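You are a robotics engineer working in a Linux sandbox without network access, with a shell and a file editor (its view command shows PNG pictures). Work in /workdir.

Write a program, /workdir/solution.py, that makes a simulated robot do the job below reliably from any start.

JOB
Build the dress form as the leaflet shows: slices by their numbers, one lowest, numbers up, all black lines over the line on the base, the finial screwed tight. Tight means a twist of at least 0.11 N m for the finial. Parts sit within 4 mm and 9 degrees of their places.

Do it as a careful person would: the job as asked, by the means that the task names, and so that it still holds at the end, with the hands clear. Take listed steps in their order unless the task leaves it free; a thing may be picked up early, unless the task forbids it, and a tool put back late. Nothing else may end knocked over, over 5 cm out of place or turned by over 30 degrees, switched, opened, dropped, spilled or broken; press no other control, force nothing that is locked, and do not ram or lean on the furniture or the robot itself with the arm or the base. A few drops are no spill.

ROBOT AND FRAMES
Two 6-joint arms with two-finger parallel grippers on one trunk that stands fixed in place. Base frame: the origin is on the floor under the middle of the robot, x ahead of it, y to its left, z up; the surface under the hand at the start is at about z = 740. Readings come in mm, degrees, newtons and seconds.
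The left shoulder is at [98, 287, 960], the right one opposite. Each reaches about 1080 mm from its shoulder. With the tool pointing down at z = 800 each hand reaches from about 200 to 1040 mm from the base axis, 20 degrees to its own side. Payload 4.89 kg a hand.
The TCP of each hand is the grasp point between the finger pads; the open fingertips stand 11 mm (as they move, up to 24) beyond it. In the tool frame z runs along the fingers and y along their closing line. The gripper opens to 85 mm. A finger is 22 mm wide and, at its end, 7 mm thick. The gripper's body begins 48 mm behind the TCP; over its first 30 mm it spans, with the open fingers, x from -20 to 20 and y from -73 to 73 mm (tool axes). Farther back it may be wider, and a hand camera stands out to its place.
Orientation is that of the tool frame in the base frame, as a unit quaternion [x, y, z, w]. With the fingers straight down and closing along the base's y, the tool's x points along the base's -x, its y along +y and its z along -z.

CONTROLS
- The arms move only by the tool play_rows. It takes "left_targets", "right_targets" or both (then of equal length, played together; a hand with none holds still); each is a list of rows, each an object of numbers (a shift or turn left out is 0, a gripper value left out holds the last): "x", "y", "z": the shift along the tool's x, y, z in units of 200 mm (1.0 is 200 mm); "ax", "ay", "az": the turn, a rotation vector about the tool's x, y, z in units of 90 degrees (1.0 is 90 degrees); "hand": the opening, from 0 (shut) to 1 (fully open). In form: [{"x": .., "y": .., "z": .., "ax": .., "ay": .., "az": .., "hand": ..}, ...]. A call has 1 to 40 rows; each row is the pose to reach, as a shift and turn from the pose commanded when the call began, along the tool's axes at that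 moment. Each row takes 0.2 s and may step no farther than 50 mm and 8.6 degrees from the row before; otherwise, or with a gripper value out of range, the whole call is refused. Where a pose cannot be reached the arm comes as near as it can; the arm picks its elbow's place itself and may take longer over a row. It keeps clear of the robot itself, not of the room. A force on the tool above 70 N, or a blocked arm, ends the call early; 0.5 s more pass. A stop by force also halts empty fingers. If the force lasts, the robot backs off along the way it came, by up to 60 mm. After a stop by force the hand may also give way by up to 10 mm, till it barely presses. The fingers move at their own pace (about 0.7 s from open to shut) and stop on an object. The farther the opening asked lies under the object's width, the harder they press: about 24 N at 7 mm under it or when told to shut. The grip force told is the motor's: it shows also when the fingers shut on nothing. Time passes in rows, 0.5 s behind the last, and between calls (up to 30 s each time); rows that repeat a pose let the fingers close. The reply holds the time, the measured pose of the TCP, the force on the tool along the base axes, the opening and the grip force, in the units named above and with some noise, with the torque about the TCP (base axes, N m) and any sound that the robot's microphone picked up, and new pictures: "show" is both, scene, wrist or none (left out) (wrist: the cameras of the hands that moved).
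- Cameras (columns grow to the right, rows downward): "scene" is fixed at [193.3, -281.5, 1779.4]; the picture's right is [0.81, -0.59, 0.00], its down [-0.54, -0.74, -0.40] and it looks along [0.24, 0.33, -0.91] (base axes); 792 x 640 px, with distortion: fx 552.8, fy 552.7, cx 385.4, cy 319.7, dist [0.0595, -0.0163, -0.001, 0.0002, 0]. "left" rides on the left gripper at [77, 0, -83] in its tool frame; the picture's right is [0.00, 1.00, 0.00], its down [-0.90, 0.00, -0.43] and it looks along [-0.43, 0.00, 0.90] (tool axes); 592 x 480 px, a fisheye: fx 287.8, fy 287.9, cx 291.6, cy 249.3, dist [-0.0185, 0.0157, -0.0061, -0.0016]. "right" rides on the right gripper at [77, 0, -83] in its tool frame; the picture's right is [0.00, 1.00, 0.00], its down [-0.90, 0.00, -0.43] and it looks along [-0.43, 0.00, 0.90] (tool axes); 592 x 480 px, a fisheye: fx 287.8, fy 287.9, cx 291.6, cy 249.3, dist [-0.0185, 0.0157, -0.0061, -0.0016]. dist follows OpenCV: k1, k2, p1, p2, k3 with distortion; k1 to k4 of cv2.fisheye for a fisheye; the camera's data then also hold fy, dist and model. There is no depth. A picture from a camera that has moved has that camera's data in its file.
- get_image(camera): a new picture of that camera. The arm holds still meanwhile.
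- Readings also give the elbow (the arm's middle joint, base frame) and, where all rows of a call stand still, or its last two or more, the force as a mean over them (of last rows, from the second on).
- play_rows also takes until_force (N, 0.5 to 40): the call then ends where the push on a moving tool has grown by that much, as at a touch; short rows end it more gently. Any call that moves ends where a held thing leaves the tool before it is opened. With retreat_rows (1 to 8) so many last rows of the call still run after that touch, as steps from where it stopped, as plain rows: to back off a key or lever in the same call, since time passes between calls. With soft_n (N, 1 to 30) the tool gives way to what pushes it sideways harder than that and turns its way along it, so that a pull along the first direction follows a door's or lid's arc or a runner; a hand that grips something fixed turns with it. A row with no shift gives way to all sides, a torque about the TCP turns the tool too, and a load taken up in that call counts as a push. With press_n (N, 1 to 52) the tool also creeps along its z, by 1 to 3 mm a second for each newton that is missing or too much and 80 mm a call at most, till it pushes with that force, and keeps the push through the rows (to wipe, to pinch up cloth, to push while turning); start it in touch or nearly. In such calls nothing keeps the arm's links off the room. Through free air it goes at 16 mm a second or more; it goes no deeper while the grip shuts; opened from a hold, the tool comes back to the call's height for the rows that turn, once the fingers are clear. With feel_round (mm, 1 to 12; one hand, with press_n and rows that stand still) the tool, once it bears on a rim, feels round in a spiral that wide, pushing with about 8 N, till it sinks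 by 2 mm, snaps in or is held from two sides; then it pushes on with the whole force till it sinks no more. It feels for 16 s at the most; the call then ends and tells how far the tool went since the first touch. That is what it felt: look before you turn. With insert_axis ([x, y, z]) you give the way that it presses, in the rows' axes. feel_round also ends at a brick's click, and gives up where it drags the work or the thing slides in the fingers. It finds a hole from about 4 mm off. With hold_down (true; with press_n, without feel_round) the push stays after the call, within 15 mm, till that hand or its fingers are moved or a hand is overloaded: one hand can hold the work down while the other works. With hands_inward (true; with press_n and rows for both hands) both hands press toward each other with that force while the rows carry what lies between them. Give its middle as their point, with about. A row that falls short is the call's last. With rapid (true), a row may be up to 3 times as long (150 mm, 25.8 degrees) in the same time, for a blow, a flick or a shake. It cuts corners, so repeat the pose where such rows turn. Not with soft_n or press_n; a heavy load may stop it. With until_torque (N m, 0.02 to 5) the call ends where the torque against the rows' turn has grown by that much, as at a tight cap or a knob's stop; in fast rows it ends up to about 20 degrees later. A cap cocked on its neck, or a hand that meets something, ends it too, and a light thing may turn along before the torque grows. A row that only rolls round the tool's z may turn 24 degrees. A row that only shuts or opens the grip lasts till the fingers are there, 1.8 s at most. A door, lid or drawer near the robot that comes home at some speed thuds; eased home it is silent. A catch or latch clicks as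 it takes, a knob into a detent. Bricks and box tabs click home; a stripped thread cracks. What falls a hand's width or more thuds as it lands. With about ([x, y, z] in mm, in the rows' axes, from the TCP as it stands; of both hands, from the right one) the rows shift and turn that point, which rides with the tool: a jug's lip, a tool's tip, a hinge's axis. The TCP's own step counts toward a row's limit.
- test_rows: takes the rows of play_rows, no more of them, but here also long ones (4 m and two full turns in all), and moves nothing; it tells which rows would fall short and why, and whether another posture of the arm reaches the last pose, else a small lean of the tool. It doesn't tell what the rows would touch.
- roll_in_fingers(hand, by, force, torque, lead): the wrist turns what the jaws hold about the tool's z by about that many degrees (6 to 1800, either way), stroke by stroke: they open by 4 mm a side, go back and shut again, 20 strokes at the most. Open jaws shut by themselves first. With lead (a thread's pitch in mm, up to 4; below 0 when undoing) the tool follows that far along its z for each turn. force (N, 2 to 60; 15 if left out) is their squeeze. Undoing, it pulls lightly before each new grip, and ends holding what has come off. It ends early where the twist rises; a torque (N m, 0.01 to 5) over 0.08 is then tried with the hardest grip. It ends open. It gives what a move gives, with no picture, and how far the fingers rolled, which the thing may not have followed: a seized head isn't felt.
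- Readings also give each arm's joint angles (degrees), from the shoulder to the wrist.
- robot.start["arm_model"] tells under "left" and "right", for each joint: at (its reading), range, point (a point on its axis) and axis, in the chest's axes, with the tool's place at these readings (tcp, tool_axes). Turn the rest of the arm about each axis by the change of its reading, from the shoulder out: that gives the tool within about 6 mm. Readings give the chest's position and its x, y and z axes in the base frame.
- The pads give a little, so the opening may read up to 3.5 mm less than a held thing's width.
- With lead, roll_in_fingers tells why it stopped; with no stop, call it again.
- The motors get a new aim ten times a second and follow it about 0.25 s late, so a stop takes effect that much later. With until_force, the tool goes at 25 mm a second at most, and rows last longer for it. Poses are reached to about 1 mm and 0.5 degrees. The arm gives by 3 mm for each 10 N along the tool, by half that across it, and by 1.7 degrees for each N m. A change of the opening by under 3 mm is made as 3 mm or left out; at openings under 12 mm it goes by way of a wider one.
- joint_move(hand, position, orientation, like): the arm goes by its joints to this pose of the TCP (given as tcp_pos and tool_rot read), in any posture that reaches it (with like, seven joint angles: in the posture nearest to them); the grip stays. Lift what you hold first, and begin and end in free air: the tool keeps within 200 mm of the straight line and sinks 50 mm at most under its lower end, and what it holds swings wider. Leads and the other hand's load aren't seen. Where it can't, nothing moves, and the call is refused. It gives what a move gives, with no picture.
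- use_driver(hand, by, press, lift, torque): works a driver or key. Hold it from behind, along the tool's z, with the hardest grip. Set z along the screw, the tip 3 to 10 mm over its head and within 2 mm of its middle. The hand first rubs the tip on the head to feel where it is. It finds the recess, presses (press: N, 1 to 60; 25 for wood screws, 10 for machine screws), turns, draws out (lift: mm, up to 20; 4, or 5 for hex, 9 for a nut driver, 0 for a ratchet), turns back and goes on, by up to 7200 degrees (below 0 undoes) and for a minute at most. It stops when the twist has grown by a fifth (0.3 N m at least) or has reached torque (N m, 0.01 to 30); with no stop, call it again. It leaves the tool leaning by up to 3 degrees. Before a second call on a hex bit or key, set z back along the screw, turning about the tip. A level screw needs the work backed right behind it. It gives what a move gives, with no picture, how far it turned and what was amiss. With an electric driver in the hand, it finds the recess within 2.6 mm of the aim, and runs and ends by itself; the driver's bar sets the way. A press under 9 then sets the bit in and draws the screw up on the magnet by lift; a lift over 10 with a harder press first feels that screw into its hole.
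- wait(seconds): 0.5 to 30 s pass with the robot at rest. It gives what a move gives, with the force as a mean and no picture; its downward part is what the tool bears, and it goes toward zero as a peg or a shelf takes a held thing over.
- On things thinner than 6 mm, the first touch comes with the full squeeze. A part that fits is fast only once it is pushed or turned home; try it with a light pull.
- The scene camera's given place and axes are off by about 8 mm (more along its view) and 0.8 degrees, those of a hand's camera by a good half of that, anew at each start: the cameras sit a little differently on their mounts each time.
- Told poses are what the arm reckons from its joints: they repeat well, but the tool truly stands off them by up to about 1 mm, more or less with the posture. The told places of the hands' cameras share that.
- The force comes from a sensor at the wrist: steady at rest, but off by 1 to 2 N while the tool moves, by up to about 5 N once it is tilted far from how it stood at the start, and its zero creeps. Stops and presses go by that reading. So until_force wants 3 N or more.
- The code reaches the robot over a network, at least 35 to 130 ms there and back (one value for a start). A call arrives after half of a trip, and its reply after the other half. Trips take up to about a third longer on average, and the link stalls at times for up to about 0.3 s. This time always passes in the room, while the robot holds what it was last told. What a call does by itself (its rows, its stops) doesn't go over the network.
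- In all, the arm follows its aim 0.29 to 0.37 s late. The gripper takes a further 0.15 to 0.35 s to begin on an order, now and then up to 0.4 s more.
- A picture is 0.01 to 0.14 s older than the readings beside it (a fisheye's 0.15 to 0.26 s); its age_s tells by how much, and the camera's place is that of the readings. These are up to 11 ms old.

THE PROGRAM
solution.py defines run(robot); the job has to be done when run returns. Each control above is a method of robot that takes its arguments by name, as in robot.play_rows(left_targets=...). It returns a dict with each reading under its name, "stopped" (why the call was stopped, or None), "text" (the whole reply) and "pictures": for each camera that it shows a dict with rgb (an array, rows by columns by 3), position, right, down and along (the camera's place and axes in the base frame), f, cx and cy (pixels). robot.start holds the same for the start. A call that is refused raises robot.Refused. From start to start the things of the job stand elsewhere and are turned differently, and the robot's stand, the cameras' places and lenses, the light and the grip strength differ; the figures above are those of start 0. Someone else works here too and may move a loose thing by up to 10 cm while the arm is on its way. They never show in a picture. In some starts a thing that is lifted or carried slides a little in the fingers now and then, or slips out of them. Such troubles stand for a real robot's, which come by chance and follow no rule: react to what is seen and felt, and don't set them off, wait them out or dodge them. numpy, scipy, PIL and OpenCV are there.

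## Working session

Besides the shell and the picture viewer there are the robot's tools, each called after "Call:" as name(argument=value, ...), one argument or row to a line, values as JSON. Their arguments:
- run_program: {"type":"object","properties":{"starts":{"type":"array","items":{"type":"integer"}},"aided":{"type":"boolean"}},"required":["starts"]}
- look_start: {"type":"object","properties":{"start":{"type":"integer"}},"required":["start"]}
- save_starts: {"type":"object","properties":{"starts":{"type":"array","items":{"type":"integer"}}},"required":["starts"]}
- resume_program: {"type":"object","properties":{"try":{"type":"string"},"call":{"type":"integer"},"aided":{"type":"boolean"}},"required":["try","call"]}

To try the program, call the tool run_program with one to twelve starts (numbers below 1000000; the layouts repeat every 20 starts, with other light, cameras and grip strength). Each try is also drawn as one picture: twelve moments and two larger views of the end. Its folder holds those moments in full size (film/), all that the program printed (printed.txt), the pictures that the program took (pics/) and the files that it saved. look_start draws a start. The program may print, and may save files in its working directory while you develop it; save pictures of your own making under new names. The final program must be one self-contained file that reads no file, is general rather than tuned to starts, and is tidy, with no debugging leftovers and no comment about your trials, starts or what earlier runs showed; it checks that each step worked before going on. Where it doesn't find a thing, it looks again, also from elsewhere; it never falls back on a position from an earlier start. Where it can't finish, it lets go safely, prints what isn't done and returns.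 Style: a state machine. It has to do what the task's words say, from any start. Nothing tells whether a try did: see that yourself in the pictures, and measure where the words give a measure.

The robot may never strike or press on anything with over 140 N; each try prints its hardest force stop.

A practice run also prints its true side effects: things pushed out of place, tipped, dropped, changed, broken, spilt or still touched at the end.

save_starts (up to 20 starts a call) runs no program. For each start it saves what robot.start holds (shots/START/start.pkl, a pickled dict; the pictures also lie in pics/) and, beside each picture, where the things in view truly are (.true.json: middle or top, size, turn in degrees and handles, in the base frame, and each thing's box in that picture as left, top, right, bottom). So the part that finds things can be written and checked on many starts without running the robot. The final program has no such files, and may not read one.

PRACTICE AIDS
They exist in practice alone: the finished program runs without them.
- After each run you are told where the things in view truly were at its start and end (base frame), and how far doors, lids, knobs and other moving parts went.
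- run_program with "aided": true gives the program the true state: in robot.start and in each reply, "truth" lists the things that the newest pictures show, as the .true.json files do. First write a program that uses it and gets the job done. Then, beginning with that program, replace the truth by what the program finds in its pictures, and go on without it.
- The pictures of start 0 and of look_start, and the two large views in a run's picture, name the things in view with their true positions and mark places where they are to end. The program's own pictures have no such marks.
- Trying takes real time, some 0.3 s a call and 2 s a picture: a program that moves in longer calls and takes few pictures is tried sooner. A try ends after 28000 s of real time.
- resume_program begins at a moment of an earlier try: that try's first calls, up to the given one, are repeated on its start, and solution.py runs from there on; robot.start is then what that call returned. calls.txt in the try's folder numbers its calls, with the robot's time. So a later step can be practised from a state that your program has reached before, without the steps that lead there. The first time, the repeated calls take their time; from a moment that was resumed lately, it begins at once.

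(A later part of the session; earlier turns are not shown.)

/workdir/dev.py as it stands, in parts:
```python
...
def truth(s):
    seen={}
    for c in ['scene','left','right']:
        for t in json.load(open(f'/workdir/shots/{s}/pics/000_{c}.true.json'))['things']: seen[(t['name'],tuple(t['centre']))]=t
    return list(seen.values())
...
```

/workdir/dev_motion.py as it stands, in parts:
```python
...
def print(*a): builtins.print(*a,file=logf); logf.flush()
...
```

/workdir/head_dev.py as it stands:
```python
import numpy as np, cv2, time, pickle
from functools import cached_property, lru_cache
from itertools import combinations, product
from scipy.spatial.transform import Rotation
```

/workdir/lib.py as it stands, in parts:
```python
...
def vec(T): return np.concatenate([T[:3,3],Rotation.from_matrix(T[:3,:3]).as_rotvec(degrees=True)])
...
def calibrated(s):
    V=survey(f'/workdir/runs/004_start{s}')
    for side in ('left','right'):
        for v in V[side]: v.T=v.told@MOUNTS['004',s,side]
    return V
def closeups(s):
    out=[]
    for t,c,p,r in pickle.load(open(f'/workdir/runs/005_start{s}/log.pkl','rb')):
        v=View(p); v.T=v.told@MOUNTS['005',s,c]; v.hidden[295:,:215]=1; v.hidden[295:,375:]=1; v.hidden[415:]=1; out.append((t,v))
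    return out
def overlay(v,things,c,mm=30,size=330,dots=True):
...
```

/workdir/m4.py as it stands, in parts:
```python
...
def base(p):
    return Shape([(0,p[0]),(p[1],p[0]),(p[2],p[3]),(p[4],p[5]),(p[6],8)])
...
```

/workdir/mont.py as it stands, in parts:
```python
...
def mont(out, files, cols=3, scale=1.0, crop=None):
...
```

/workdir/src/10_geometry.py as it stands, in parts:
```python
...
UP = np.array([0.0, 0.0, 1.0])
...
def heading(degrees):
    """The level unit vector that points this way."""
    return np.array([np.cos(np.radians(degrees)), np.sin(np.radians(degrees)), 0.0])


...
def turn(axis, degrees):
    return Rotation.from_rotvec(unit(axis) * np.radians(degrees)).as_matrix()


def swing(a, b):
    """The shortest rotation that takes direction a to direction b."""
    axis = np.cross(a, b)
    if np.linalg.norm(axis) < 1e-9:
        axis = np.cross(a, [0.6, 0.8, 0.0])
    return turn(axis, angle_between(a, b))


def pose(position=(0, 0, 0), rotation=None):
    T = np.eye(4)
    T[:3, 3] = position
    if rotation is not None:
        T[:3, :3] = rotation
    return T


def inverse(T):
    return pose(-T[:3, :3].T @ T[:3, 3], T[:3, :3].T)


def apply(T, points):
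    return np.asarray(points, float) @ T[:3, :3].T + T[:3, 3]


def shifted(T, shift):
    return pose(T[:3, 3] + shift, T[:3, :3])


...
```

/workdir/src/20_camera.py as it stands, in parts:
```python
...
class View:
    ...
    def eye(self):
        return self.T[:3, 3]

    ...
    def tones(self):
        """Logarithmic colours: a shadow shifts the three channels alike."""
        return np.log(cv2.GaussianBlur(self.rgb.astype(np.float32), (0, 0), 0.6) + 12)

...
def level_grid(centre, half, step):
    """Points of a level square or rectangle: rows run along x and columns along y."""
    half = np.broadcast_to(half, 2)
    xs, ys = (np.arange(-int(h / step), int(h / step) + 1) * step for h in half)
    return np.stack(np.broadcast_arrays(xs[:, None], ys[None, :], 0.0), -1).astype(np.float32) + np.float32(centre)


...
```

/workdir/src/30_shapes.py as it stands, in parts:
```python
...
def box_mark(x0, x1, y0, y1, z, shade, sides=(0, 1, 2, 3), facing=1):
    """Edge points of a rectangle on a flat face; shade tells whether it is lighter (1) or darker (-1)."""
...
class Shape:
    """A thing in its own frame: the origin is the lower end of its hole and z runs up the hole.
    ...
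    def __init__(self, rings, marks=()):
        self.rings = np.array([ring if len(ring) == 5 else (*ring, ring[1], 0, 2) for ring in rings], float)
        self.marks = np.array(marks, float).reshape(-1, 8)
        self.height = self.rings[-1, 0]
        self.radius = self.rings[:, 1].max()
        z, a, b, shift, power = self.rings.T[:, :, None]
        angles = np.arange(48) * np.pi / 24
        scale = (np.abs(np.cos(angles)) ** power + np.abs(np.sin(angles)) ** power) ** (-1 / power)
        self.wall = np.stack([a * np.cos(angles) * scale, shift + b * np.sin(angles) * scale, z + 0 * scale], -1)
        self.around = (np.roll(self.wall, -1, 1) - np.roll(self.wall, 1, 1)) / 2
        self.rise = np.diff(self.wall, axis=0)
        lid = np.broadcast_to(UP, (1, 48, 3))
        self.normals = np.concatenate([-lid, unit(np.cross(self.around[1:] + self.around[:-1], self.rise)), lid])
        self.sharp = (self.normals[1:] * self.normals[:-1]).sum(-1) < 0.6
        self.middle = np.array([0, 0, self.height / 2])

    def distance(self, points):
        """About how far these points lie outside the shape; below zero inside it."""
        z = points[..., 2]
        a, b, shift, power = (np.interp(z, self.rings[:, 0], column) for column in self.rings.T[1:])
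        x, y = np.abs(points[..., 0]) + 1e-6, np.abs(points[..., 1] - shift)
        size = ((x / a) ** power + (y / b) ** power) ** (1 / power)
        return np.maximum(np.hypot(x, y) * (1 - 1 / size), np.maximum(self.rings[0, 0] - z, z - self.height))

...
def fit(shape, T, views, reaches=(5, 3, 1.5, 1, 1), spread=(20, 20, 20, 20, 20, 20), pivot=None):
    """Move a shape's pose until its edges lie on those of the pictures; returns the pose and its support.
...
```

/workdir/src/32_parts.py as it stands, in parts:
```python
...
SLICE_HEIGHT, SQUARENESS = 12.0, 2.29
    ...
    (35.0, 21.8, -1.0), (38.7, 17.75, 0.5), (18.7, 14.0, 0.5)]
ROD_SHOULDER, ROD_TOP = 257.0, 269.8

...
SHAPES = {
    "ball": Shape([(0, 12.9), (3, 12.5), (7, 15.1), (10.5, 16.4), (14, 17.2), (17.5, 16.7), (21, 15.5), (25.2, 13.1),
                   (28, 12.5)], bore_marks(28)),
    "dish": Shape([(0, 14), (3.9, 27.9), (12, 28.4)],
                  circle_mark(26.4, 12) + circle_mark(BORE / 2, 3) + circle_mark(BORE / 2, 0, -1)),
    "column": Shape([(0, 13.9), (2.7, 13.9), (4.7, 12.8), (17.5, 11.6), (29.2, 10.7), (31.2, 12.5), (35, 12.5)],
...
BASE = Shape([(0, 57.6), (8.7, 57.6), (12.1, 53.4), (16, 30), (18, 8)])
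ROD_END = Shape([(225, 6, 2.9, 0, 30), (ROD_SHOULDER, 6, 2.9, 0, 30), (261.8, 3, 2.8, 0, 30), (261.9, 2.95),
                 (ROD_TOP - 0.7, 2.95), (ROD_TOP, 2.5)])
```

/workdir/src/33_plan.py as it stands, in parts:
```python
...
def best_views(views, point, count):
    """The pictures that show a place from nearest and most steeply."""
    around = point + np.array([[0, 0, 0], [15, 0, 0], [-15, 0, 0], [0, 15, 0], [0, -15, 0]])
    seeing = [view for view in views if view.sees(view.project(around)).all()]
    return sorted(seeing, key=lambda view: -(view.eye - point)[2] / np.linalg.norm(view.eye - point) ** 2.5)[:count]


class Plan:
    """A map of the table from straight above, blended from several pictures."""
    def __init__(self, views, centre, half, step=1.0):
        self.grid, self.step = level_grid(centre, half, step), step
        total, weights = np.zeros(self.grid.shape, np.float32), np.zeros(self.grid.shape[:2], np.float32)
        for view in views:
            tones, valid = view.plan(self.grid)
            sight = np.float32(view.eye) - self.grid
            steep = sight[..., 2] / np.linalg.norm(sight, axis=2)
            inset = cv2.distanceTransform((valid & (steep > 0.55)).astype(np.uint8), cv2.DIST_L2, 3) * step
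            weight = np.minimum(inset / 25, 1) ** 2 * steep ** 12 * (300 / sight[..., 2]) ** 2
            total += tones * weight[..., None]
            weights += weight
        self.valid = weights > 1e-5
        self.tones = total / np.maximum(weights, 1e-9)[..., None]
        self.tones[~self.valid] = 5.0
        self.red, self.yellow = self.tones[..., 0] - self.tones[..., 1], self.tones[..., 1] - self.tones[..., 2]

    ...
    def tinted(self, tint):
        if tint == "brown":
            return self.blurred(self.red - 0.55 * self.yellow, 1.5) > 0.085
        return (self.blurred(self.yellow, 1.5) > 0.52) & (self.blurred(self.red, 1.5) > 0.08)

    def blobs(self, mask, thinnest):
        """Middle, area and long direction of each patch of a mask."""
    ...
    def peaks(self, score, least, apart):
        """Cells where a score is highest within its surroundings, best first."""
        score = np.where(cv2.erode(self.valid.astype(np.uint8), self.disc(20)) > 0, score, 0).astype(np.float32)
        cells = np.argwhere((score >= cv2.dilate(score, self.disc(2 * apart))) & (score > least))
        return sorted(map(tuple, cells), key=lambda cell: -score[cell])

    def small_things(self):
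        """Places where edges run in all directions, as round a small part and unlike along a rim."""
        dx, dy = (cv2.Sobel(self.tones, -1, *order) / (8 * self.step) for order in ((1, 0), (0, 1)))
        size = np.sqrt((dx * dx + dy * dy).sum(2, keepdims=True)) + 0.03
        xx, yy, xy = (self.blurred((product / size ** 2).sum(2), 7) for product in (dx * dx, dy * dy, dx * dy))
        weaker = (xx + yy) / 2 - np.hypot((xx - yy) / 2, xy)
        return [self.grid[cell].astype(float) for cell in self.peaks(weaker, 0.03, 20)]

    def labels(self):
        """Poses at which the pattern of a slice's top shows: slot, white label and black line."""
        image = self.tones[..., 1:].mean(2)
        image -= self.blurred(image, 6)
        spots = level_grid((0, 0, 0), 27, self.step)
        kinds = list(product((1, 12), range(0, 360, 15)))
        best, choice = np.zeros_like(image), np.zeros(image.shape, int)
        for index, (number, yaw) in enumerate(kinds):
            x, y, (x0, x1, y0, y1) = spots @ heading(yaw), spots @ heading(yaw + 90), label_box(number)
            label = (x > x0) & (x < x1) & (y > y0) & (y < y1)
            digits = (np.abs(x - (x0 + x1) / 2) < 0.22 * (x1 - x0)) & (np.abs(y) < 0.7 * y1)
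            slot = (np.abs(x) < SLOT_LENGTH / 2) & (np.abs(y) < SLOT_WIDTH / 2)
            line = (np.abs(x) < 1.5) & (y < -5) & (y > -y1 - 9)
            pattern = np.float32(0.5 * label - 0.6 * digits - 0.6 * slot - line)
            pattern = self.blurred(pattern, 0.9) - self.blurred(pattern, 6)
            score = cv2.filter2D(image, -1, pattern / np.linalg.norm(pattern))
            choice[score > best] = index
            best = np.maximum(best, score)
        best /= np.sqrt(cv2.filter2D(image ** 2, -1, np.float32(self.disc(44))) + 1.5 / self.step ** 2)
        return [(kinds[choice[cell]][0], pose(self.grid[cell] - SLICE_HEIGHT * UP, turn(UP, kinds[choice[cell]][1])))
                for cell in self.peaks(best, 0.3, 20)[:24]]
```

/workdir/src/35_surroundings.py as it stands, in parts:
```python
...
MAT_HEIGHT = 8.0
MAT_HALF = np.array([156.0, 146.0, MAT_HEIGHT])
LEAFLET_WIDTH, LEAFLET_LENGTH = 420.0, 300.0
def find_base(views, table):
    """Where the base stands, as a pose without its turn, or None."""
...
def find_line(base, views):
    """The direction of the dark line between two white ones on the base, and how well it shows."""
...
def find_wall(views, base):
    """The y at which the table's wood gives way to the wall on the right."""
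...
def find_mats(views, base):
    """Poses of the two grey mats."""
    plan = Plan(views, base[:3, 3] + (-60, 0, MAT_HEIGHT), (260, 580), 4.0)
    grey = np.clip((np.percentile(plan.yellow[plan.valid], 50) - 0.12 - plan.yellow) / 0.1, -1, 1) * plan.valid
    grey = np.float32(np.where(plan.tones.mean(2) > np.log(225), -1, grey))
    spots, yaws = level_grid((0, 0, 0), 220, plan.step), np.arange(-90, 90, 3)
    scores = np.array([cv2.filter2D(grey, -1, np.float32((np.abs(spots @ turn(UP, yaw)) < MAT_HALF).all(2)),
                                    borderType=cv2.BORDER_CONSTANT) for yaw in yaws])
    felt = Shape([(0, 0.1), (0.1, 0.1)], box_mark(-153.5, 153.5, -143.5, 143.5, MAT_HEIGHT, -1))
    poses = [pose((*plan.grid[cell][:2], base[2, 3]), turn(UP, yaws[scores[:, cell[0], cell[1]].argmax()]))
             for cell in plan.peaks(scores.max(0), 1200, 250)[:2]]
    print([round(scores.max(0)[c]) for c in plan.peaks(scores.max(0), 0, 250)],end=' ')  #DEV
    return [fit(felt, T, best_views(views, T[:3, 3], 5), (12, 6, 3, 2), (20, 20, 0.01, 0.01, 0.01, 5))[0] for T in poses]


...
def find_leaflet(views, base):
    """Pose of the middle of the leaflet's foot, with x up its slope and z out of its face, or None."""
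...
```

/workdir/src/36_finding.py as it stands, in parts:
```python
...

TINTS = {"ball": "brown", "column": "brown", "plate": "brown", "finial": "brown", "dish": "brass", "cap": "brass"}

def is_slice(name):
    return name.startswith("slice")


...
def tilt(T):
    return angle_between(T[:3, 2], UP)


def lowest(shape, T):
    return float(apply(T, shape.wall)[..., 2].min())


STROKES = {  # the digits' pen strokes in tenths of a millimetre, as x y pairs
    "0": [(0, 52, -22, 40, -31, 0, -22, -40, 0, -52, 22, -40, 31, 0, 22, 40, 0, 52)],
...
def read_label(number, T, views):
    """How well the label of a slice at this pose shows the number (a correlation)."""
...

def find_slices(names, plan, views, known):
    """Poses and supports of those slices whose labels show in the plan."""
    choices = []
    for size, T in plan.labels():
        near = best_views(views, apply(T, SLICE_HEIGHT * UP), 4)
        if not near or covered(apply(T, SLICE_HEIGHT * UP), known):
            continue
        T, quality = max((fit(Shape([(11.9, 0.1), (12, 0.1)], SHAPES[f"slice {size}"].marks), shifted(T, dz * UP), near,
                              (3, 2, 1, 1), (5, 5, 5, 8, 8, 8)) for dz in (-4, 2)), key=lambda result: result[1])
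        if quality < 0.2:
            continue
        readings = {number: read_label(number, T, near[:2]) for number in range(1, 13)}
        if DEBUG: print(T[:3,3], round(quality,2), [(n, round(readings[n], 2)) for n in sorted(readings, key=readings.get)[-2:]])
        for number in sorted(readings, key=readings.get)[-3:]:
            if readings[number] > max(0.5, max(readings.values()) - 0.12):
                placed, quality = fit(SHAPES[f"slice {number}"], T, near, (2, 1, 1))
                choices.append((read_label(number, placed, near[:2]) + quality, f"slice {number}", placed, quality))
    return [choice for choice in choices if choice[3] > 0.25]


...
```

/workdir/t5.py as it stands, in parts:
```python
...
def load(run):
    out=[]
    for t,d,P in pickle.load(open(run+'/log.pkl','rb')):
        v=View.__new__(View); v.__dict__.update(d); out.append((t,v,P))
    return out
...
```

View /workdir/pics/a.png

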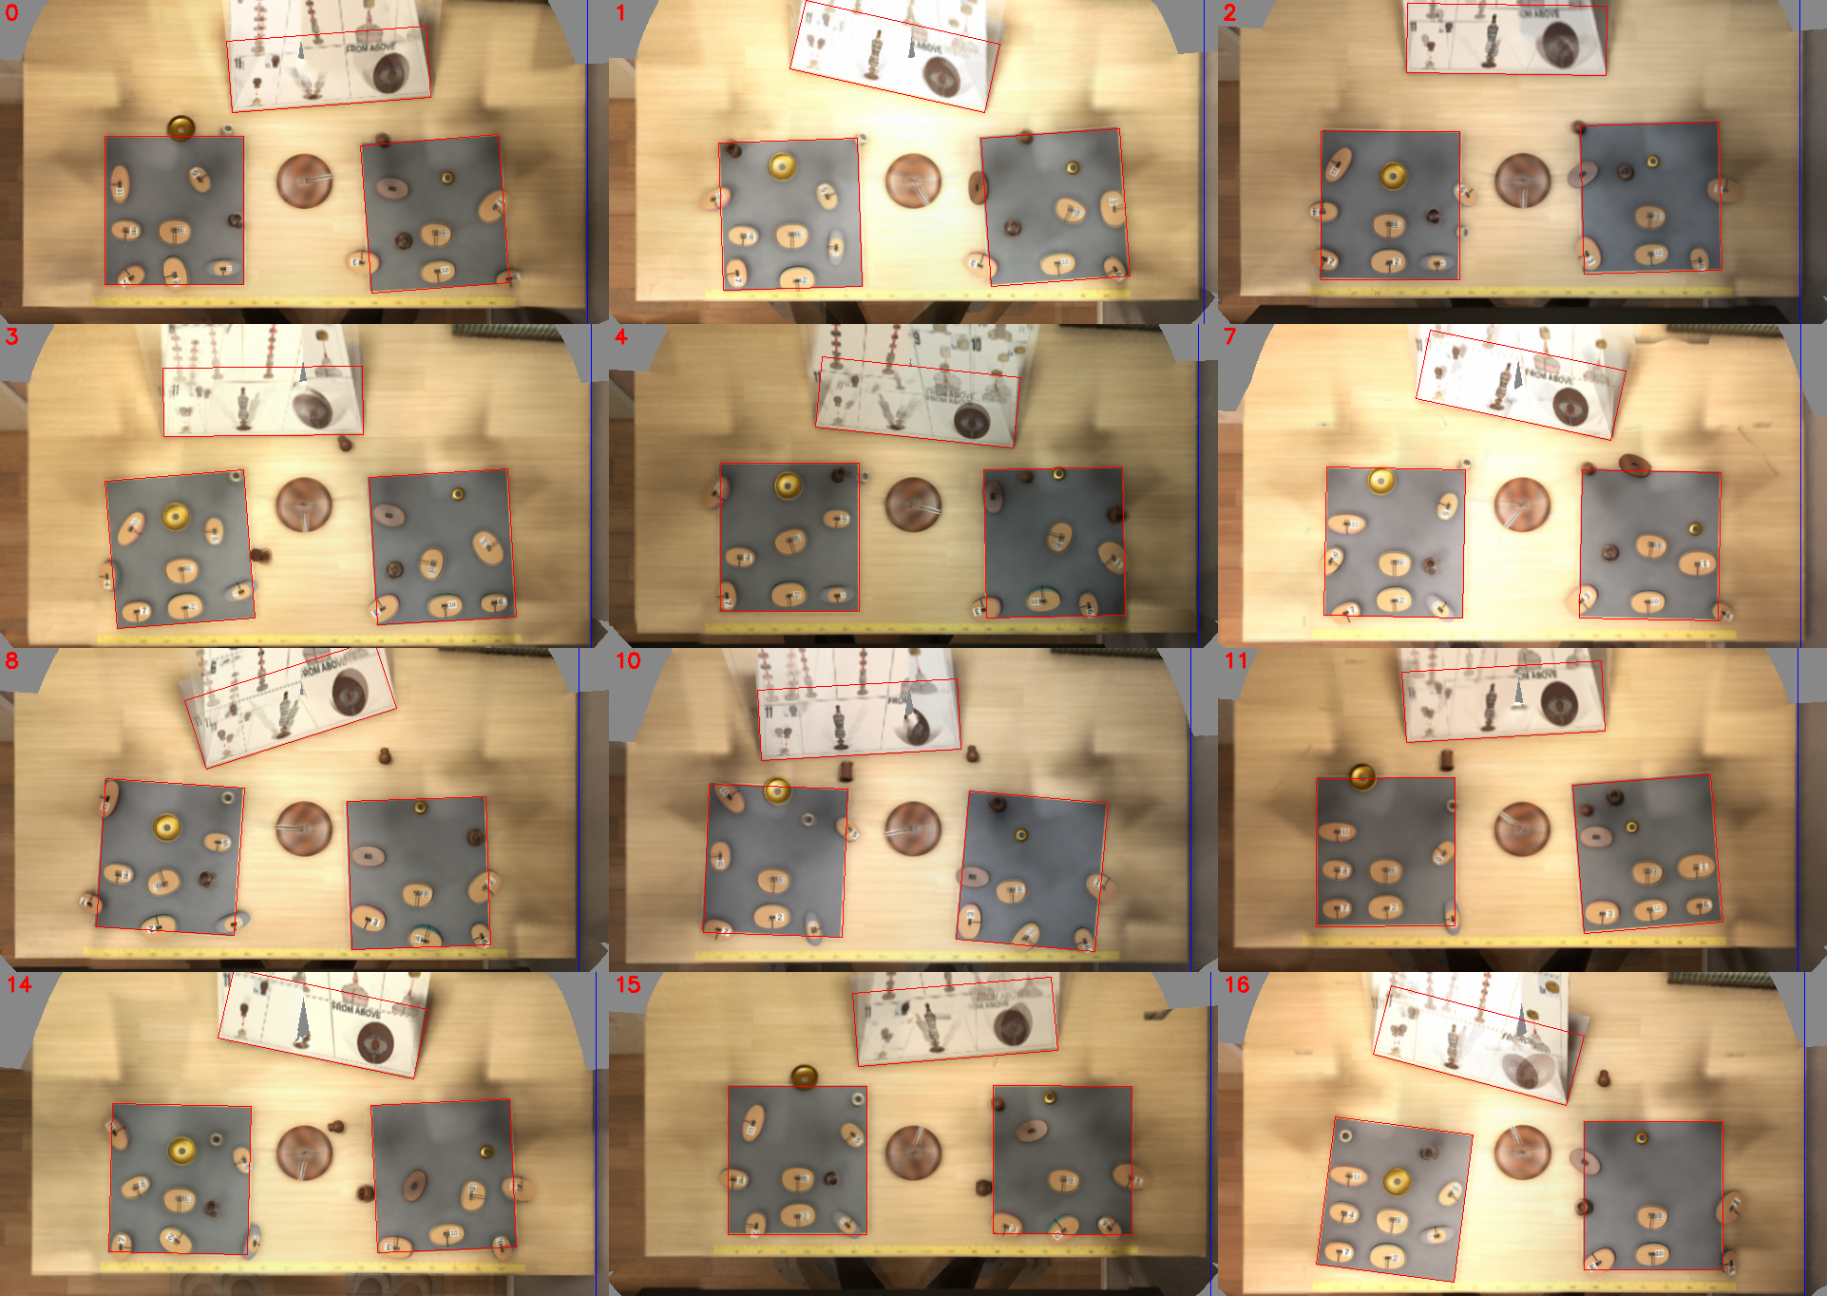

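```bash
cd /workdir; python3 - <<'E' >/dev/null
from lib import *
import lib
lib.DEBUG=False
V=calibrated(0); views=V['left'][1:]+V['right'][1:]
B=find_base(views,740); mats=find_mats(views,B)
C=closeups(0); ims=[]
box=Shape([(0,.1),(.1,.1)],box_mark(-156,156,-146,146,8,0)+box_mark(-156,156,-146,146,0,0))
for c in ([337,-82,750],[617,302,750],[610,200,750],[425,170,750]):
    for v in best_views([v for t,v in C],np.array(c),3):
        ims.append(overlay(v,[(box,m) for m in mats],c,35,400))
mont('pics/a.png',ims,4)
E
```

```text
(no output)
```

View /workdir/pics/a.png

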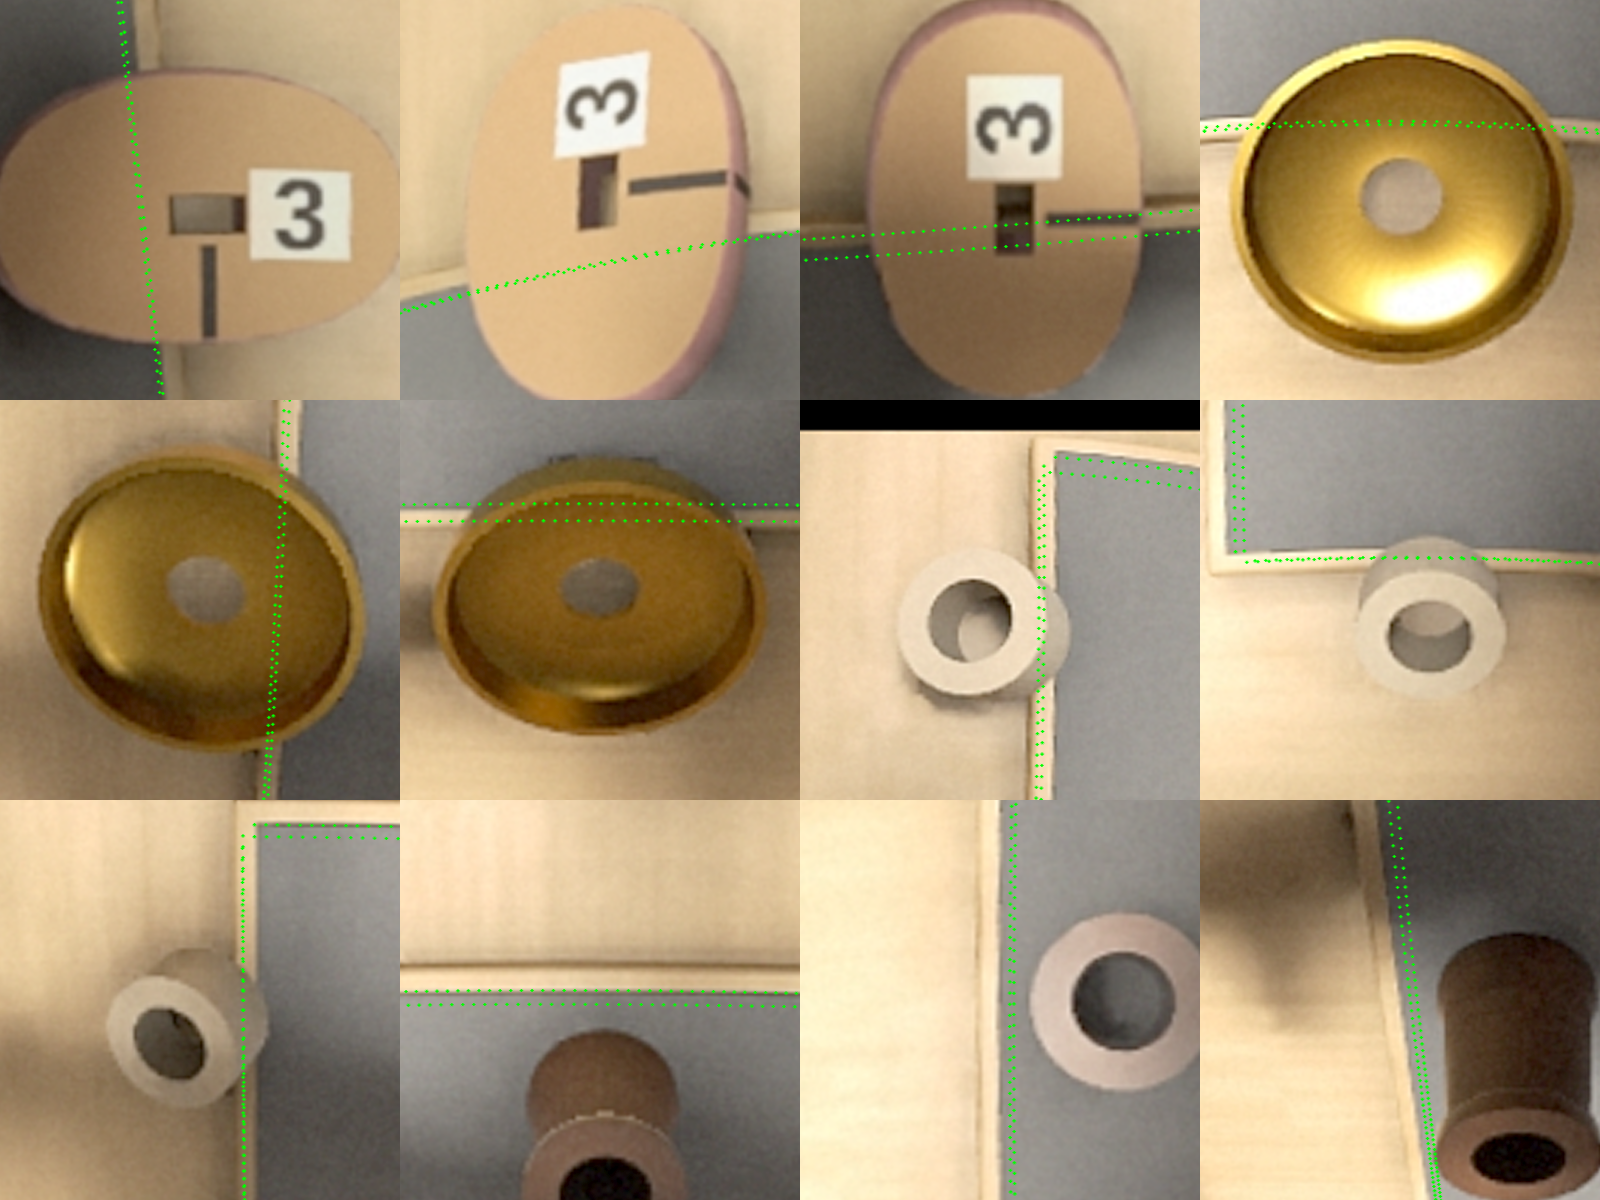

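```bash
cd /workdir; python3 - <<'E' | grep -v '^0\.'
from lib import *
import lib
for s in (0,2,11):
    V=calibrated(s); views=V['left'][1:]+V['right'][1:]
    B=find_base(views,740); mats=find_mats(views,B); print()
    for m in mats:
        near=best_views(views,m[:3,3],6); r=[]
        for a,b in product(np.arange(153,158,1.),np.arange(143,148,1.)):
            sh=Shape([(0,.1),(.1,.1)],box_mark(-a,a,-b,b,8,-1)); r.append((round(fit(sh,m,near,(4,2,1),(20,20,.01,.01,.01,5))[1],3),a,b))
        print(sorted(r)[-3:])
E
```

```text
[(0.484, np.float64(155.0), np.float64(146.0)), (0.524, np.float64(156.0), np.float64(145.0)), (0.603, np.float64(156.0), np.float64(146.0))]
[(0.527, np.float64(156.0), np.float64(145.0)), (0.55, np.float64(155.0), np.float64(146.0)), (0.594, np.float64(156.0), np.float64(146.0))]
[(0.446, np.float64(155.0), np.float64(145.0)), (0.477, np.float64(156.0), np.float64(146.0)), (0.481, np.float64(156.0), np.float64(145.0))]
[(0.532, np.float64(156.0), np.float64(146.0)), (0.535, np.float64(156.0), np.float64(145.0)), (0.536, np.float64(155.0), np.float64(145.0))]
[(0.552, np.float64(155.0), np.float64(146.0)), (0.58, np.float64(156.0), np.float64(145.0)), (0.689, np.float64(156.0), np.float64(146.0))]
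[(0.487, np.float64(154.0), np.float64(145.0)), (0.512, np.float64(156.0), np.float64(145.0)), (0.582, np.float64(155.0), np.float64(145.0))]
```

```bash
cd /workdir; python3 - <<'E'
s=open('src/35_surroundings.py').read()
s=s.replace("box_mark(-153.5, 153.5, -143.5, 143.5, MAT_HEIGHT, -1)","box_mark(-156, 156, -146, 146, MAT_HEIGHT, -1)").replace("[156.0, 146.0, MAT_HEIGHT]","[160.0, 150.0, MAT_HEIGHT]")
import re
s=re.sub(r".*#DEV\n","",s)
open('src/35_surroundings.py','w').write(s)
s=open('src/33_plan.py').read()
s=s.replace('''    def labels(self):''','''    def bores(self):
        """Places where a dark hole shows in a light ring."""
        radius = np.linalg.norm(level_grid((0, 0, 0), 12, self.step), axis=2)
        hole, ring = np.float32(radius < 5.5), np.float32((radius > 8) & (radius < 11.5))
        blue = self.tones[..., 2]
        darker = [cv2.filter2D(blue, -1, half / half.sum() - hole / hole.sum())
                  for half in (np.triu(ring), np.tril(ring), np.triu(ring)[::-1], np.tril(ring)[::-1])]
        return [self.grid[cell].astype(float) for cell in self.peaks(np.min(darker, axis=0), 0.05, 15)]

    def labels(self):''')
open('src/33_plan.py','w').write(s)

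s=open('src/36_finding.py').read()
a=s.index("def find_slices")
s=s[:a]+'''def find_slices(plan, views, known):
    """Likely (score, name, pose) of each slice whose label shows in the plan."""
    choices = []
    for size, T in [label for label in plan.labels() if not covered(apply(label[1], SLICE_HEIGHT * UP), known)][:30]:
        near = best_views(views, apply(T, SLICE_HEIGHT * UP), 4)
        face = Shape([(SLICE_HEIGHT - 0.1, 0.1), (SLICE_HEIGHT, 0.1)], SHAPES[f"slice {size}"].marks)
        T, quality = max((fit(face, shifted(T, dz * UP), near, (3, 2, 1, 1), (5, 5, 5, 8, 8, 8)) for dz in (-4, 2)),
                         key=lambda result: result[1])
        if quality < 0.2:
            continue
        readings = {number: read_label(number, T, near[:2]) for number in range(1, 13)}
        for number in sorted(readings, key=readings.get)[-3:]:
            if readings[number] > max(0.5, max(readings.values()) - 0.12):
                placed, quality = fit(SHAPES[f"slice {number}"], T, near, (2, 1, 1))
                if quality > 0.25:
                    choices.append((read_label(number, placed, near[:2]) + quality, f"slice {number}", placed))
    return choices


def ways_to_lie(name, direction):
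    """Rotations in which a part may lie, each with a handicap for being unusual."""
    over = turn([1, 0, 0], 180)
    yaws = range(0, 360, 30)
    if is_slice(name):
        return [(turn(UP, yaw) @ over, 0.05) for yaw in yaws]
    ways = [(turn(UP, direction), 0.0)]
    if name in ("dish", "column", "plate", "cap"):
        ways.append((turn(UP, direction) @ over, 0.08))
    if name in ("ball", "column", "neck", "finial"):
        side = {"ball": 72, "finial": 77}.get(name, 90)
        ways += [(turn(heading(yaw), side), 0.03) for yaw in yaws[:6 if name == "neck" else 12]]
    return ways


def fit_anyhow(name, spot, direction, views, room):
    """The score and pose of a part near a spot, however it lies."""
    shape = SHAPES[name]
    tries = [(*fit(shape, T, views[:3], (6, 3), (8, 8, 1, 4, 4, 10)), handicap)
             for R, handicap in ways_to_lie(name, direction) for T in room.rests(shape, pose(spot - R @ shape.middle, R))]
    tries = [(*refit(name, T, views, room), handicap) for T, _, handicap in sorted(tries, key=lambda t: t[2] - t[1])[:4]]
    return max(((quality - handicap - 0.04 * max(0, abs(room.height_over(shape, T)) - 2), T)
                for T, quality, handicap in tries), key=lambda result: result[0])


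def refit(name, T, views, room, reaches=(3, 2, 1, 1)):
    """Fit a loose part anew from about its pose; where it can lie level and nearly does, it is taken as level."""
    shape = SHAPES[name]
    T, quality = fit(shape, T, views, reaches, (8, 8, 3, 5, 5, 8))
    if tilt(T) < 12:
        middle, R = apply(T, shape.middle), swing(T[:3, 2], UP) @ T[:3, :3]
        level = room.rests(shape, pose(middle - R @ shape.middle, R))[0]
        if is_level(level):
            level, level_quality = fit(shape, level, views, (2, 1, 1), LEVEL)
            if level_quality > 0.85 * quality:
                return level, level_quality
    return T, quality


def covered(point, things):
    """Whether a place of the table lies under or at the edge of one of these (shape, pose) pairs."""
    column = point + np.arange(-20, 30, 4)[:, None] * UP
    return any(shape.distance(apply(inverse(T), column)).min() < 6 for shape, T in things)


def find_parts(names, views, room, centre, half):
    """Look for the named parts in an area of the table; returns the poses of those found."""
    plan = Plan(views, (*centre[:2], room.table + 17), half)
    known, found = room.things(without=names), {}

    def take(choices):
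        for _, name, T in sorted(choices, key=lambda choice: -choice[0]):
            middle = apply(T, SHAPES[name].middle)
            if name not in found and not covered(middle, known):
                known.append((SHAPES[name], T))
                if name in names:
                    found[name] = refit(name, T, best_views(views, middle, 5), room)[0]

    def tried(name, spot, direction=0):
        near = best_views(views, spot, 5)
        if near and name not in found and room.holds(spot) and not covered(spot, known):
            score, T = fit_anyhow(name, spot, direction, near, room)
            note('try', name, spot, round(score, 2), round(tilt(T)))  #DEV
            if score > 0.25:
                yield score, name, T

    def unexplained(spots, count):
        return [spot for spot in spots if room.holds(spot) and not covered(spot, known)][:count]

    if any(map(is_slice, names)):
        take(find_slices(plan, views, known))
    for tint in ("brown", "brass"):
        take([choice for spot, area, direction in plan.blobs(plan.tinted(tint), 13) for name in names
              if TINTS.get(name) == tint and 0.35 < area / SHAPES[name].footprint < 1.8
              for choice in tried(name, spot, direction)])
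    if "neck" in names:
        take([choice for spot in unexplained(plan.bores(), 5) for choice in tried("neck", spot)])
    if len(names) - len(found) <= 3:
        take([choice for spot in unexplained(plan.small_things(), 6) for name in names
              for direction in ((0, 45, 90, 135) if name == "plate" else (0,)) for choice in tried(name, spot, direction)])
    return found


'''
a=s.index("def lowest"); b=s.index("STROKES =")
s=s[:a]+'''def is_level(T):
    return tilt(T) < 1


'''+s[b:]
s=s.replace('TINTS = {','LEVEL = (8, 8, 0.01, 0.01, 0.01, 8)  # the spread of a fit in which a thing stays level and at its height\nTINTS = {')
open('src/36_finding.py','w').write(s)
s=open('src/33_plan.py').read()
s=s.replace("self.peaks(best, 0.3, 20)[:24]]","self.peaks(best, 0.3, 20)]")
open('src/33_plan.py','w').write(s)
s=open('src/30_shapes.py').read()
s=s.replace("        self.radius = self.rings[:, 1].max()\n","        self.radius = self.rings[:, 1].max()\n        self.footprint = 4 * self.radius * self.rings[:, 2].max()\n")
open('src/30_shapes.py','w').write(s)
s=open('src/32_parts.py').read()
s=s.replace("ROD_END = Shape","ROD = Shape([(0, 6.7), (ROD_TOP, 6.7)])\nROD_END = Shape")
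open('src/32_parts.py','w').write(s)
E
cat > src/38_room.py <<'E'
# ----------------------------------------------------------------------------- the room

class Room:
    """What is known of the table and of the things on it."""

    def __init__(self):
        self.table = 740.0
        self.base = self.leaflet = self.wall = None
        self.mats = []
        self.loose = {}  # poses of the parts on the table
        self.built = {}  # poses of the parts on the rod, in the base's frame

    def things(self, without=()):
        """(shape, pose) of everything that stands on the table."""
        things = [(SHAPES[name], T) for name, T in self.loose.items() if name not in without]
        if self.base is not None and "form" not in without:
            things += [(BASE, self.base), (ROD, self.base)]
            things += [(SHAPES[name], self.base @ T) for name, T in self.built.items()]
        return things

    def stack_top(self):
        return max([BASE_TOP] + [T[2, 3] + SHAPES[name].height for name, T in self.built.items()])

    def off_mats(self, points):
        """How far points lie outside the mats, seen from above; below zero over one."""
        beyond = [(np.abs(apply(inverse(T), points)[..., :2]) - MAT_HALF[:2]).max(-1) for T in self.mats]
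        return np.min(beyond + [np.full(np.shape(points)[:-1], 999.0)], axis=0)

    def off_leaflet(self, points):
        """How far points lie from the leaflet and its prop; while it is unknown, from all behind the base."""
        if self.base is None:
            return points[..., 2] - self.table - ROD_TOP
        if self.leaflet is None:
            return np.maximum(self.base[0, 3] + 100 - points[..., 0], points[..., 2] - self.table - ROD_TOP)
        local = apply(inverse(self.leaflet), points)
        top = apply(self.leaflet, (LEAFLET_LENGTH, 0, 0))[2]
        return np.max([local[..., 2], np.abs(local[..., 1]) - LEAFLET_WIDTH / 2, points[..., 2] - top], axis=0)

    def holds(self, spot):
        """Whether a loose part could lie at this spot."""
        ahead, aside = spot[:2] - self.base[:2, 3]
        return -275 < ahead < 330 and self.wall < spot[1] and aside < 640 and self.off_leaflet(spot) > 0

    def height_over(self, shape, T, margin=0.0):
        """How high a shape hangs over the table or the mats, these grown by a margin."""
        points = apply(T, shape.wall)
        return float((points[..., 2] - self.table - MAT_HEIGHT * (self.off_mats(points) < margin)).min())

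    def rests(self, shape, T):
        """Poses over the same place in which a shape would rest: as it is turned, or leaning on a mat's edge."""
        middle = apply(T, shape.middle)
        beyond = self.off_mats(middle)
        level = shifted(T, -self.height_over(shape, T, -2 if beyond > 3 else 3) * UP)
        if not -5 < beyond < shape.radius + 3:
            return [level]
        outward = self.off_mats(middle + 2 * np.eye(3)) - self.off_mats(middle - 2 * np.eye(3))
        leaning = [pose(middle, turn(np.cross(UP, outward), a)) @ pose(-middle) @ T for a in range(3, 40, 3)]
        leaning = min((shifted(L, -self.height_over(shape, L) * UP) for L in leaning),
                      key=lambda L: apply(L, shape.middle)[2])
        perched = beyond > 3 and self.height_over(shape, level, -99) > 1
        return [leaning] if perched else [level, leaning]

    def clearance(self, points, radii=0.0, without=()):
        """The least room between these spheres and everything but the table top and the mats."""
        gaps = [(self.off_leaflet(points) - radii).min() - 4]
        if self.wall is not None:
            gaps.append((points[:, 1] - self.wall - radii).min() - 10)
        for shape, T in self.things(without):
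            near = np.linalg.norm(points - apply(T, shape.middle), axis=1) - radii < shape.radius + shape.height / 2 + 40
            if near.any():
                gaps.append((shape.distance(apply(inverse(T), points)) - radii)[near].min())
        return float(min(gaps))


E
sed -i 's/^ROD_SHOULDER, ROD_TOP = 257.0, 269.8/BASE_TOP, ROD_SHOULDER, ROD_TOP = 20.0, 257.0, 269.8/' src/32_parts.py
cat >> lib.py <<'E'
DEBUG=False
def note(*a):
    if DEBUG: print(*a)
def room_of(s):
    f=f'/workdir/tmp/room{s}.pkl'; V=calibrated(s); views=V['left'][1:]+V['right'][1:]; r=Room()
    if os.path.exists(f): r.__dict__.update(pickle.load(open(f,'rb'))); return r,views
    B=find_base(views,740); r.base=pose(B[:3,3],turn(UP,find_line(B,best_views(views,B[:3,3],8))[0]+90)); r.mats=find_mats(views,B); r.leaflet=find_leaflet(views,B); r.wall=find_wall(views,B)
    pickle.dump(r.__dict__,open(f,'wb')); return r,views
E
cat > t9.py <<'E'
from lib import *
import lib,sys
lib.DEBUG=len(sys.argv)==2
for s in map(int,sys.argv[1:]):
    r,views=room_of(s); r.loose={}; b=r.base[:3,3]
    t0=time.time(); F=find_parts(list(SHAPES),views,r,b+[0,0,0],(280,560)); t1=time.time()-t0
    bad=[]
    for n,T in F.items():
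        c=apply(T,SHAPES[n].middle); t=min(truth(s),key=lambda t:np.linalg.norm(c-t['centre'])); d=np.linalg.norm(c-t['centre'])
        if d<25:
            size=2*SHAPES[n].radius
            if d>5 or abs(tilt(T)-t['tilt'])>3 or abs(size-t['size'][0])>3 or is_level(T)!=(t['tilt']<2): bad.append((n,round(d,1),round(tilt(T)),t['tilt']))
    print(s,round(t1,1),'missing',[n for n in SHAPES if n not in F],bad,{n:round(tilt(F[n])) for n in ('neck','cap','finial') if n in F},flush=True)
    r.loose=F; pickle.dump(r.__dict__,open(f'tmp/room{s}.pkl','wb'))
E
export OMP_NUM_THREADS=1; (python3 t9.py 0 1 2 3 4 7 > tmp/o1 2>&1 & python3 t9.py 8 10 11 14 15 16 > tmp/o2 2>&1; wait); cat tmp/o1 tmp/o2
```

```text
0 10.8 missing [] [] {'neck': 23, 'cap': 0, 'finial': 0}
1 10.4 missing [] [] {'neck': 33, 'cap': 0, 'finial': 0}
2 11.6 missing [] [] {'neck': 36, 'cap': 0, 'finial': 0}
3 11.3 missing [] [] {'neck': 0, 'cap': 0, 'finial': 77}
4 13.1 missing ['slice 11'] [] {'neck': 25, 'cap': 0, 'finial': 0}
/workdir/src/33_plan.py:20: RuntimeWarning: overflow encountered in multiply
  inset = cv2.distanceTransform((valid & (steep > 0.55)).astype(np.uint8), cv2.DIST_L2, 3) * step
7 10.7 missing ['slice 6'] [] {'neck': 22, 'cap': 0, 'finial': 0}
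8 9.7 missing [] [] {'neck': 0, 'cap': 0, 'finial': 76}
10 8.6 missing [] [('slice 1', np.float64(1.8), 9, 13)] {'neck': 0, 'cap': 0, 'finial': 77}
11 8.7 missing [] [('column', np.float64(1.5), 90, 94)] {'neck': 0, 'cap': 0, 'finial': 0}
14 12.5 missing [] [] {'neck': 0, 'cap': 0, 'finial': 76}
15 11.0 missing [] [] {'neck': 0, 'cap': 0, 'finial': 0}
16 9.1 missing [] [('slice 1', np.float64(3.2), 6, 10)] {'neck': 0, 'cap': 0, 'finial': 76}
```

```bash
cd /workdir; sed -i 's|cv2.DIST_L2, 3) \* step|cv2.DIST_L2, 3)|; s|np.minimum(inset / 25, 1) \*\* 2|np.minimum(inset / (25 / step), 1) ** 2|' src/33_plan.py; python3 - <<'E'
from lib import *
import lib
ims=[]
for s,size in ((4,78),(7,54)):
    r,views=room_of(s); t=[t for t in truth(s) if abs(t['size'][0]-size)<1 and t['name']=='body slice'][0]; print(t); c=np.array(t['centre'])
    P=Plan(views,(*c[:2],757),60); L=P.labels(); print([(n,vec(T)) for n,T in L])
    for v in best_views(views,c,4): ims.append(overlay(v,[],c,50,330))
    ims.append(cv2.resize(np.clip(np.exp(P.tones)-12,0,255).astype(np.uint8)[::-1,::-1,::-1],(330,330),interpolation=cv2.INTER_CUBIC))
    print([(round(a,2),n,round(tilt(T))) for a,n,T in find_slices(P,views,[])])
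mont('pics/a.png',ims,5)
E
```

```text
{'name': 'body slice', 'centre': [487.0, 265.0, 753.0], 'size': [78.0, 44.0, 12.0], 'yaw': -39.0, 'tilt': 15, 'foot_top_z': [737.0, 770.0], 'box': [606, 203, 612, 213]}
[(12, array([488., 269., 745.,   0.,   0., -45.])), (1, array([472., 294., 745.,   0.,   0., -60.])), (1, array([524., 244., 745.,   0.,   0., 150.])), (1, array([ 513.,  267.,  745.,   -0.,   -0., -150.])), (1, array([471., 248., 745.,   0.,   0.,  45.])), (1, array([ 499.,  294.,  745.,   -0.,   -0., -120.])), (1, array([427., 252., 745.,   0.,   0., 105.]))]
[]
{'name': 'body slice', 'centre': [352.0, -421.0, 752.0], 'size': [54.0, 36.0, 12.0], 'yaw': -125.0, 'tilt': 15, 'foot_top_z': [738.0, 766.0], 'box': [129, 4, 169, 40]}
[(1, array([ 338., -447.,  745.,    0.,    0.,   60.])), (12, array([ 352., -423.,  745.,   -0.,   -0., -120.])), (1, array([ 377., -407.,  745.,   -0.,   -0., -150.])), (12, array([ 294., -441.,  745.,   -0.,   -0., -165.])), (12, array([ 294., -382.,  745.,   -0.,   -0., -165.])), (1, array([ 353., -396.,  745.,    0.,    0.,  -60.])), (1, array([ 409., -404.,  745.,    0.,    0.,  -75.])), (1, array([ 318., -481.,  745.,   -0.,   -0., -165.])), (1, array([ 319., -367.,  745.,   -0.,   -0., -165.])), (1, array([ 295., -476.,  745.,   -0.,   -0., -165.])), (1, array([ 346., -368.,  745.,   -0.,   -0., -165.]))]
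[]
```

View /workdir/pics/a.png

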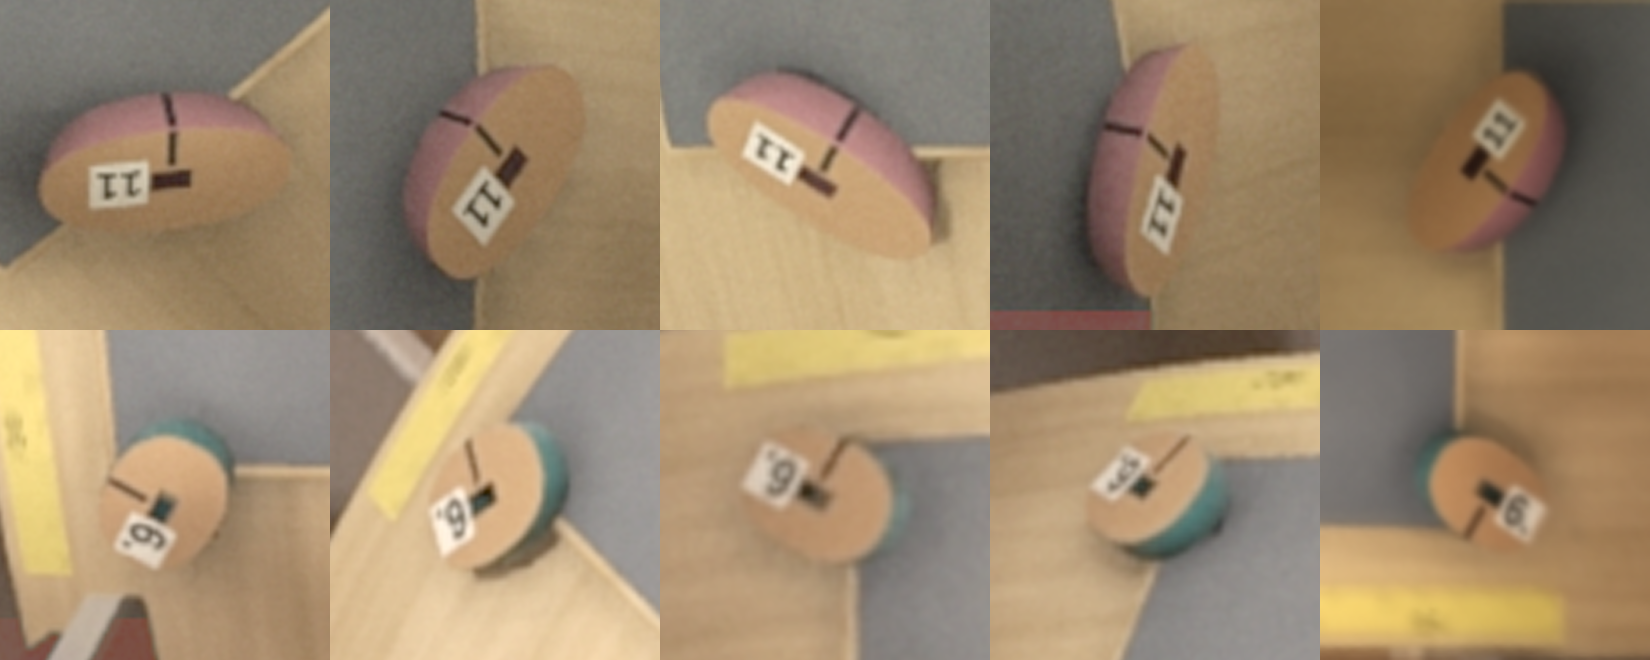

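```bash
cd /workdir; python3 - <<'E'
s=open('src/33_plan.py').read()
a=s.index("        return [(kinds[choice[cell]][0]")
s=s[:a]+'''        return [pose(self.grid[cell], turn(UP, kinds[choice[cell]][1])) for cell in self.peaks(best, 0.3, 20)]


'''
s=s.replace("Poses at which the pattern of a slice's top shows","Poses at which the pattern on top of a slice shows")
open('src/33_plan.py','w').write(s)
s=open('src/36_finding.py').read()
a=s.index("def find_slices"); b=s.index("        readings = {number")
s=s[:a]+'''def find_slices(plan, views, room, known):
    """Likely (score, name, pose) of each slice whose label shows in the plan."""
    faces = [Shape([(SLICE_HEIGHT - 0.1, 0.1), (SLICE_HEIGHT, 0.1)], SHAPES[name].marks) for name in ("slice 1", "slice 12")]
    choices = []
    for top in [top for top in plan.labels() if room.holds(top[:3, 3]) and not covered(top[:3, 3], known)][:26]:
        near = best_views(views, top[:3, 3], 4)
        guesses = [shifted(T, (top[:3, 3] - apply(T, SLICE_HEIGHT * UP)) * (1, 1, 0))
                   for T in room.rests(SHAPES["slice 4"], top)]
        T, quality = max((fit(face, T, near, (3.5, 2, 1, 1), (5, 5, 5, 8, 8, 8)) for face, T in product(faces, guesses)),
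                         key=lambda result: result[1])
        if quality < 0.2:
            continue
'''+s[b:]
s=s.replace("find_slices(plan, views, known))","find_slices(plan, views, room, known))")
open('src/36_finding.py','w').write(s)
E
export OMP_NUM_THREADS=1; (python3 t9.py 0 1 2 3 4 7 > tmp/o1 2>&1 & python3 t9.py 8 10 11 14 15 16 > tmp/o2 2>&1; wait); cat tmp/o1 tmp/o2
```

```text
0 10.9 missing [] [] {'neck': 23, 'cap': 0, 'finial': 0}
1 9.8 missing [] [] {'neck': 33, 'cap': 0, 'finial': 0}
2 10.9 missing [] [] {'neck': 36, 'cap': 0, 'finial': 0}
3 10.4 missing [] [] {'neck': 0, 'cap': 0, 'finial': 77}
4 9.8 missing [] [] {'neck': 25, 'cap': 0, 'finial': 0}
7 7.5 missing [] [] {'neck': 22, 'cap': 0, 'finial': 0}
8 9.7 missing [] [] {'neck': 0, 'cap': 0, 'finial': 76}
10 8.6 missing [] [('slice 1', np.float64(1.8), 9, 13)] {'neck': 0, 'cap': 0, 'finial': 77}
11 8.9 missing [] [('column', np.float64(1.5), 90, 94)] {'neck': 0, 'cap': 0, 'finial': 0}
14 11.5 missing [] [] {'neck': 0, 'cap': 0, 'finial': 76}
15 9.4 missing [] [] {'neck': 0, 'cap': 0, 'finial': 0}
16 7.5 missing [] [('slice 1', np.float64(3.2), 6, 10)] {'neck': 0, 'cap': 0, 'finial': 76}
```

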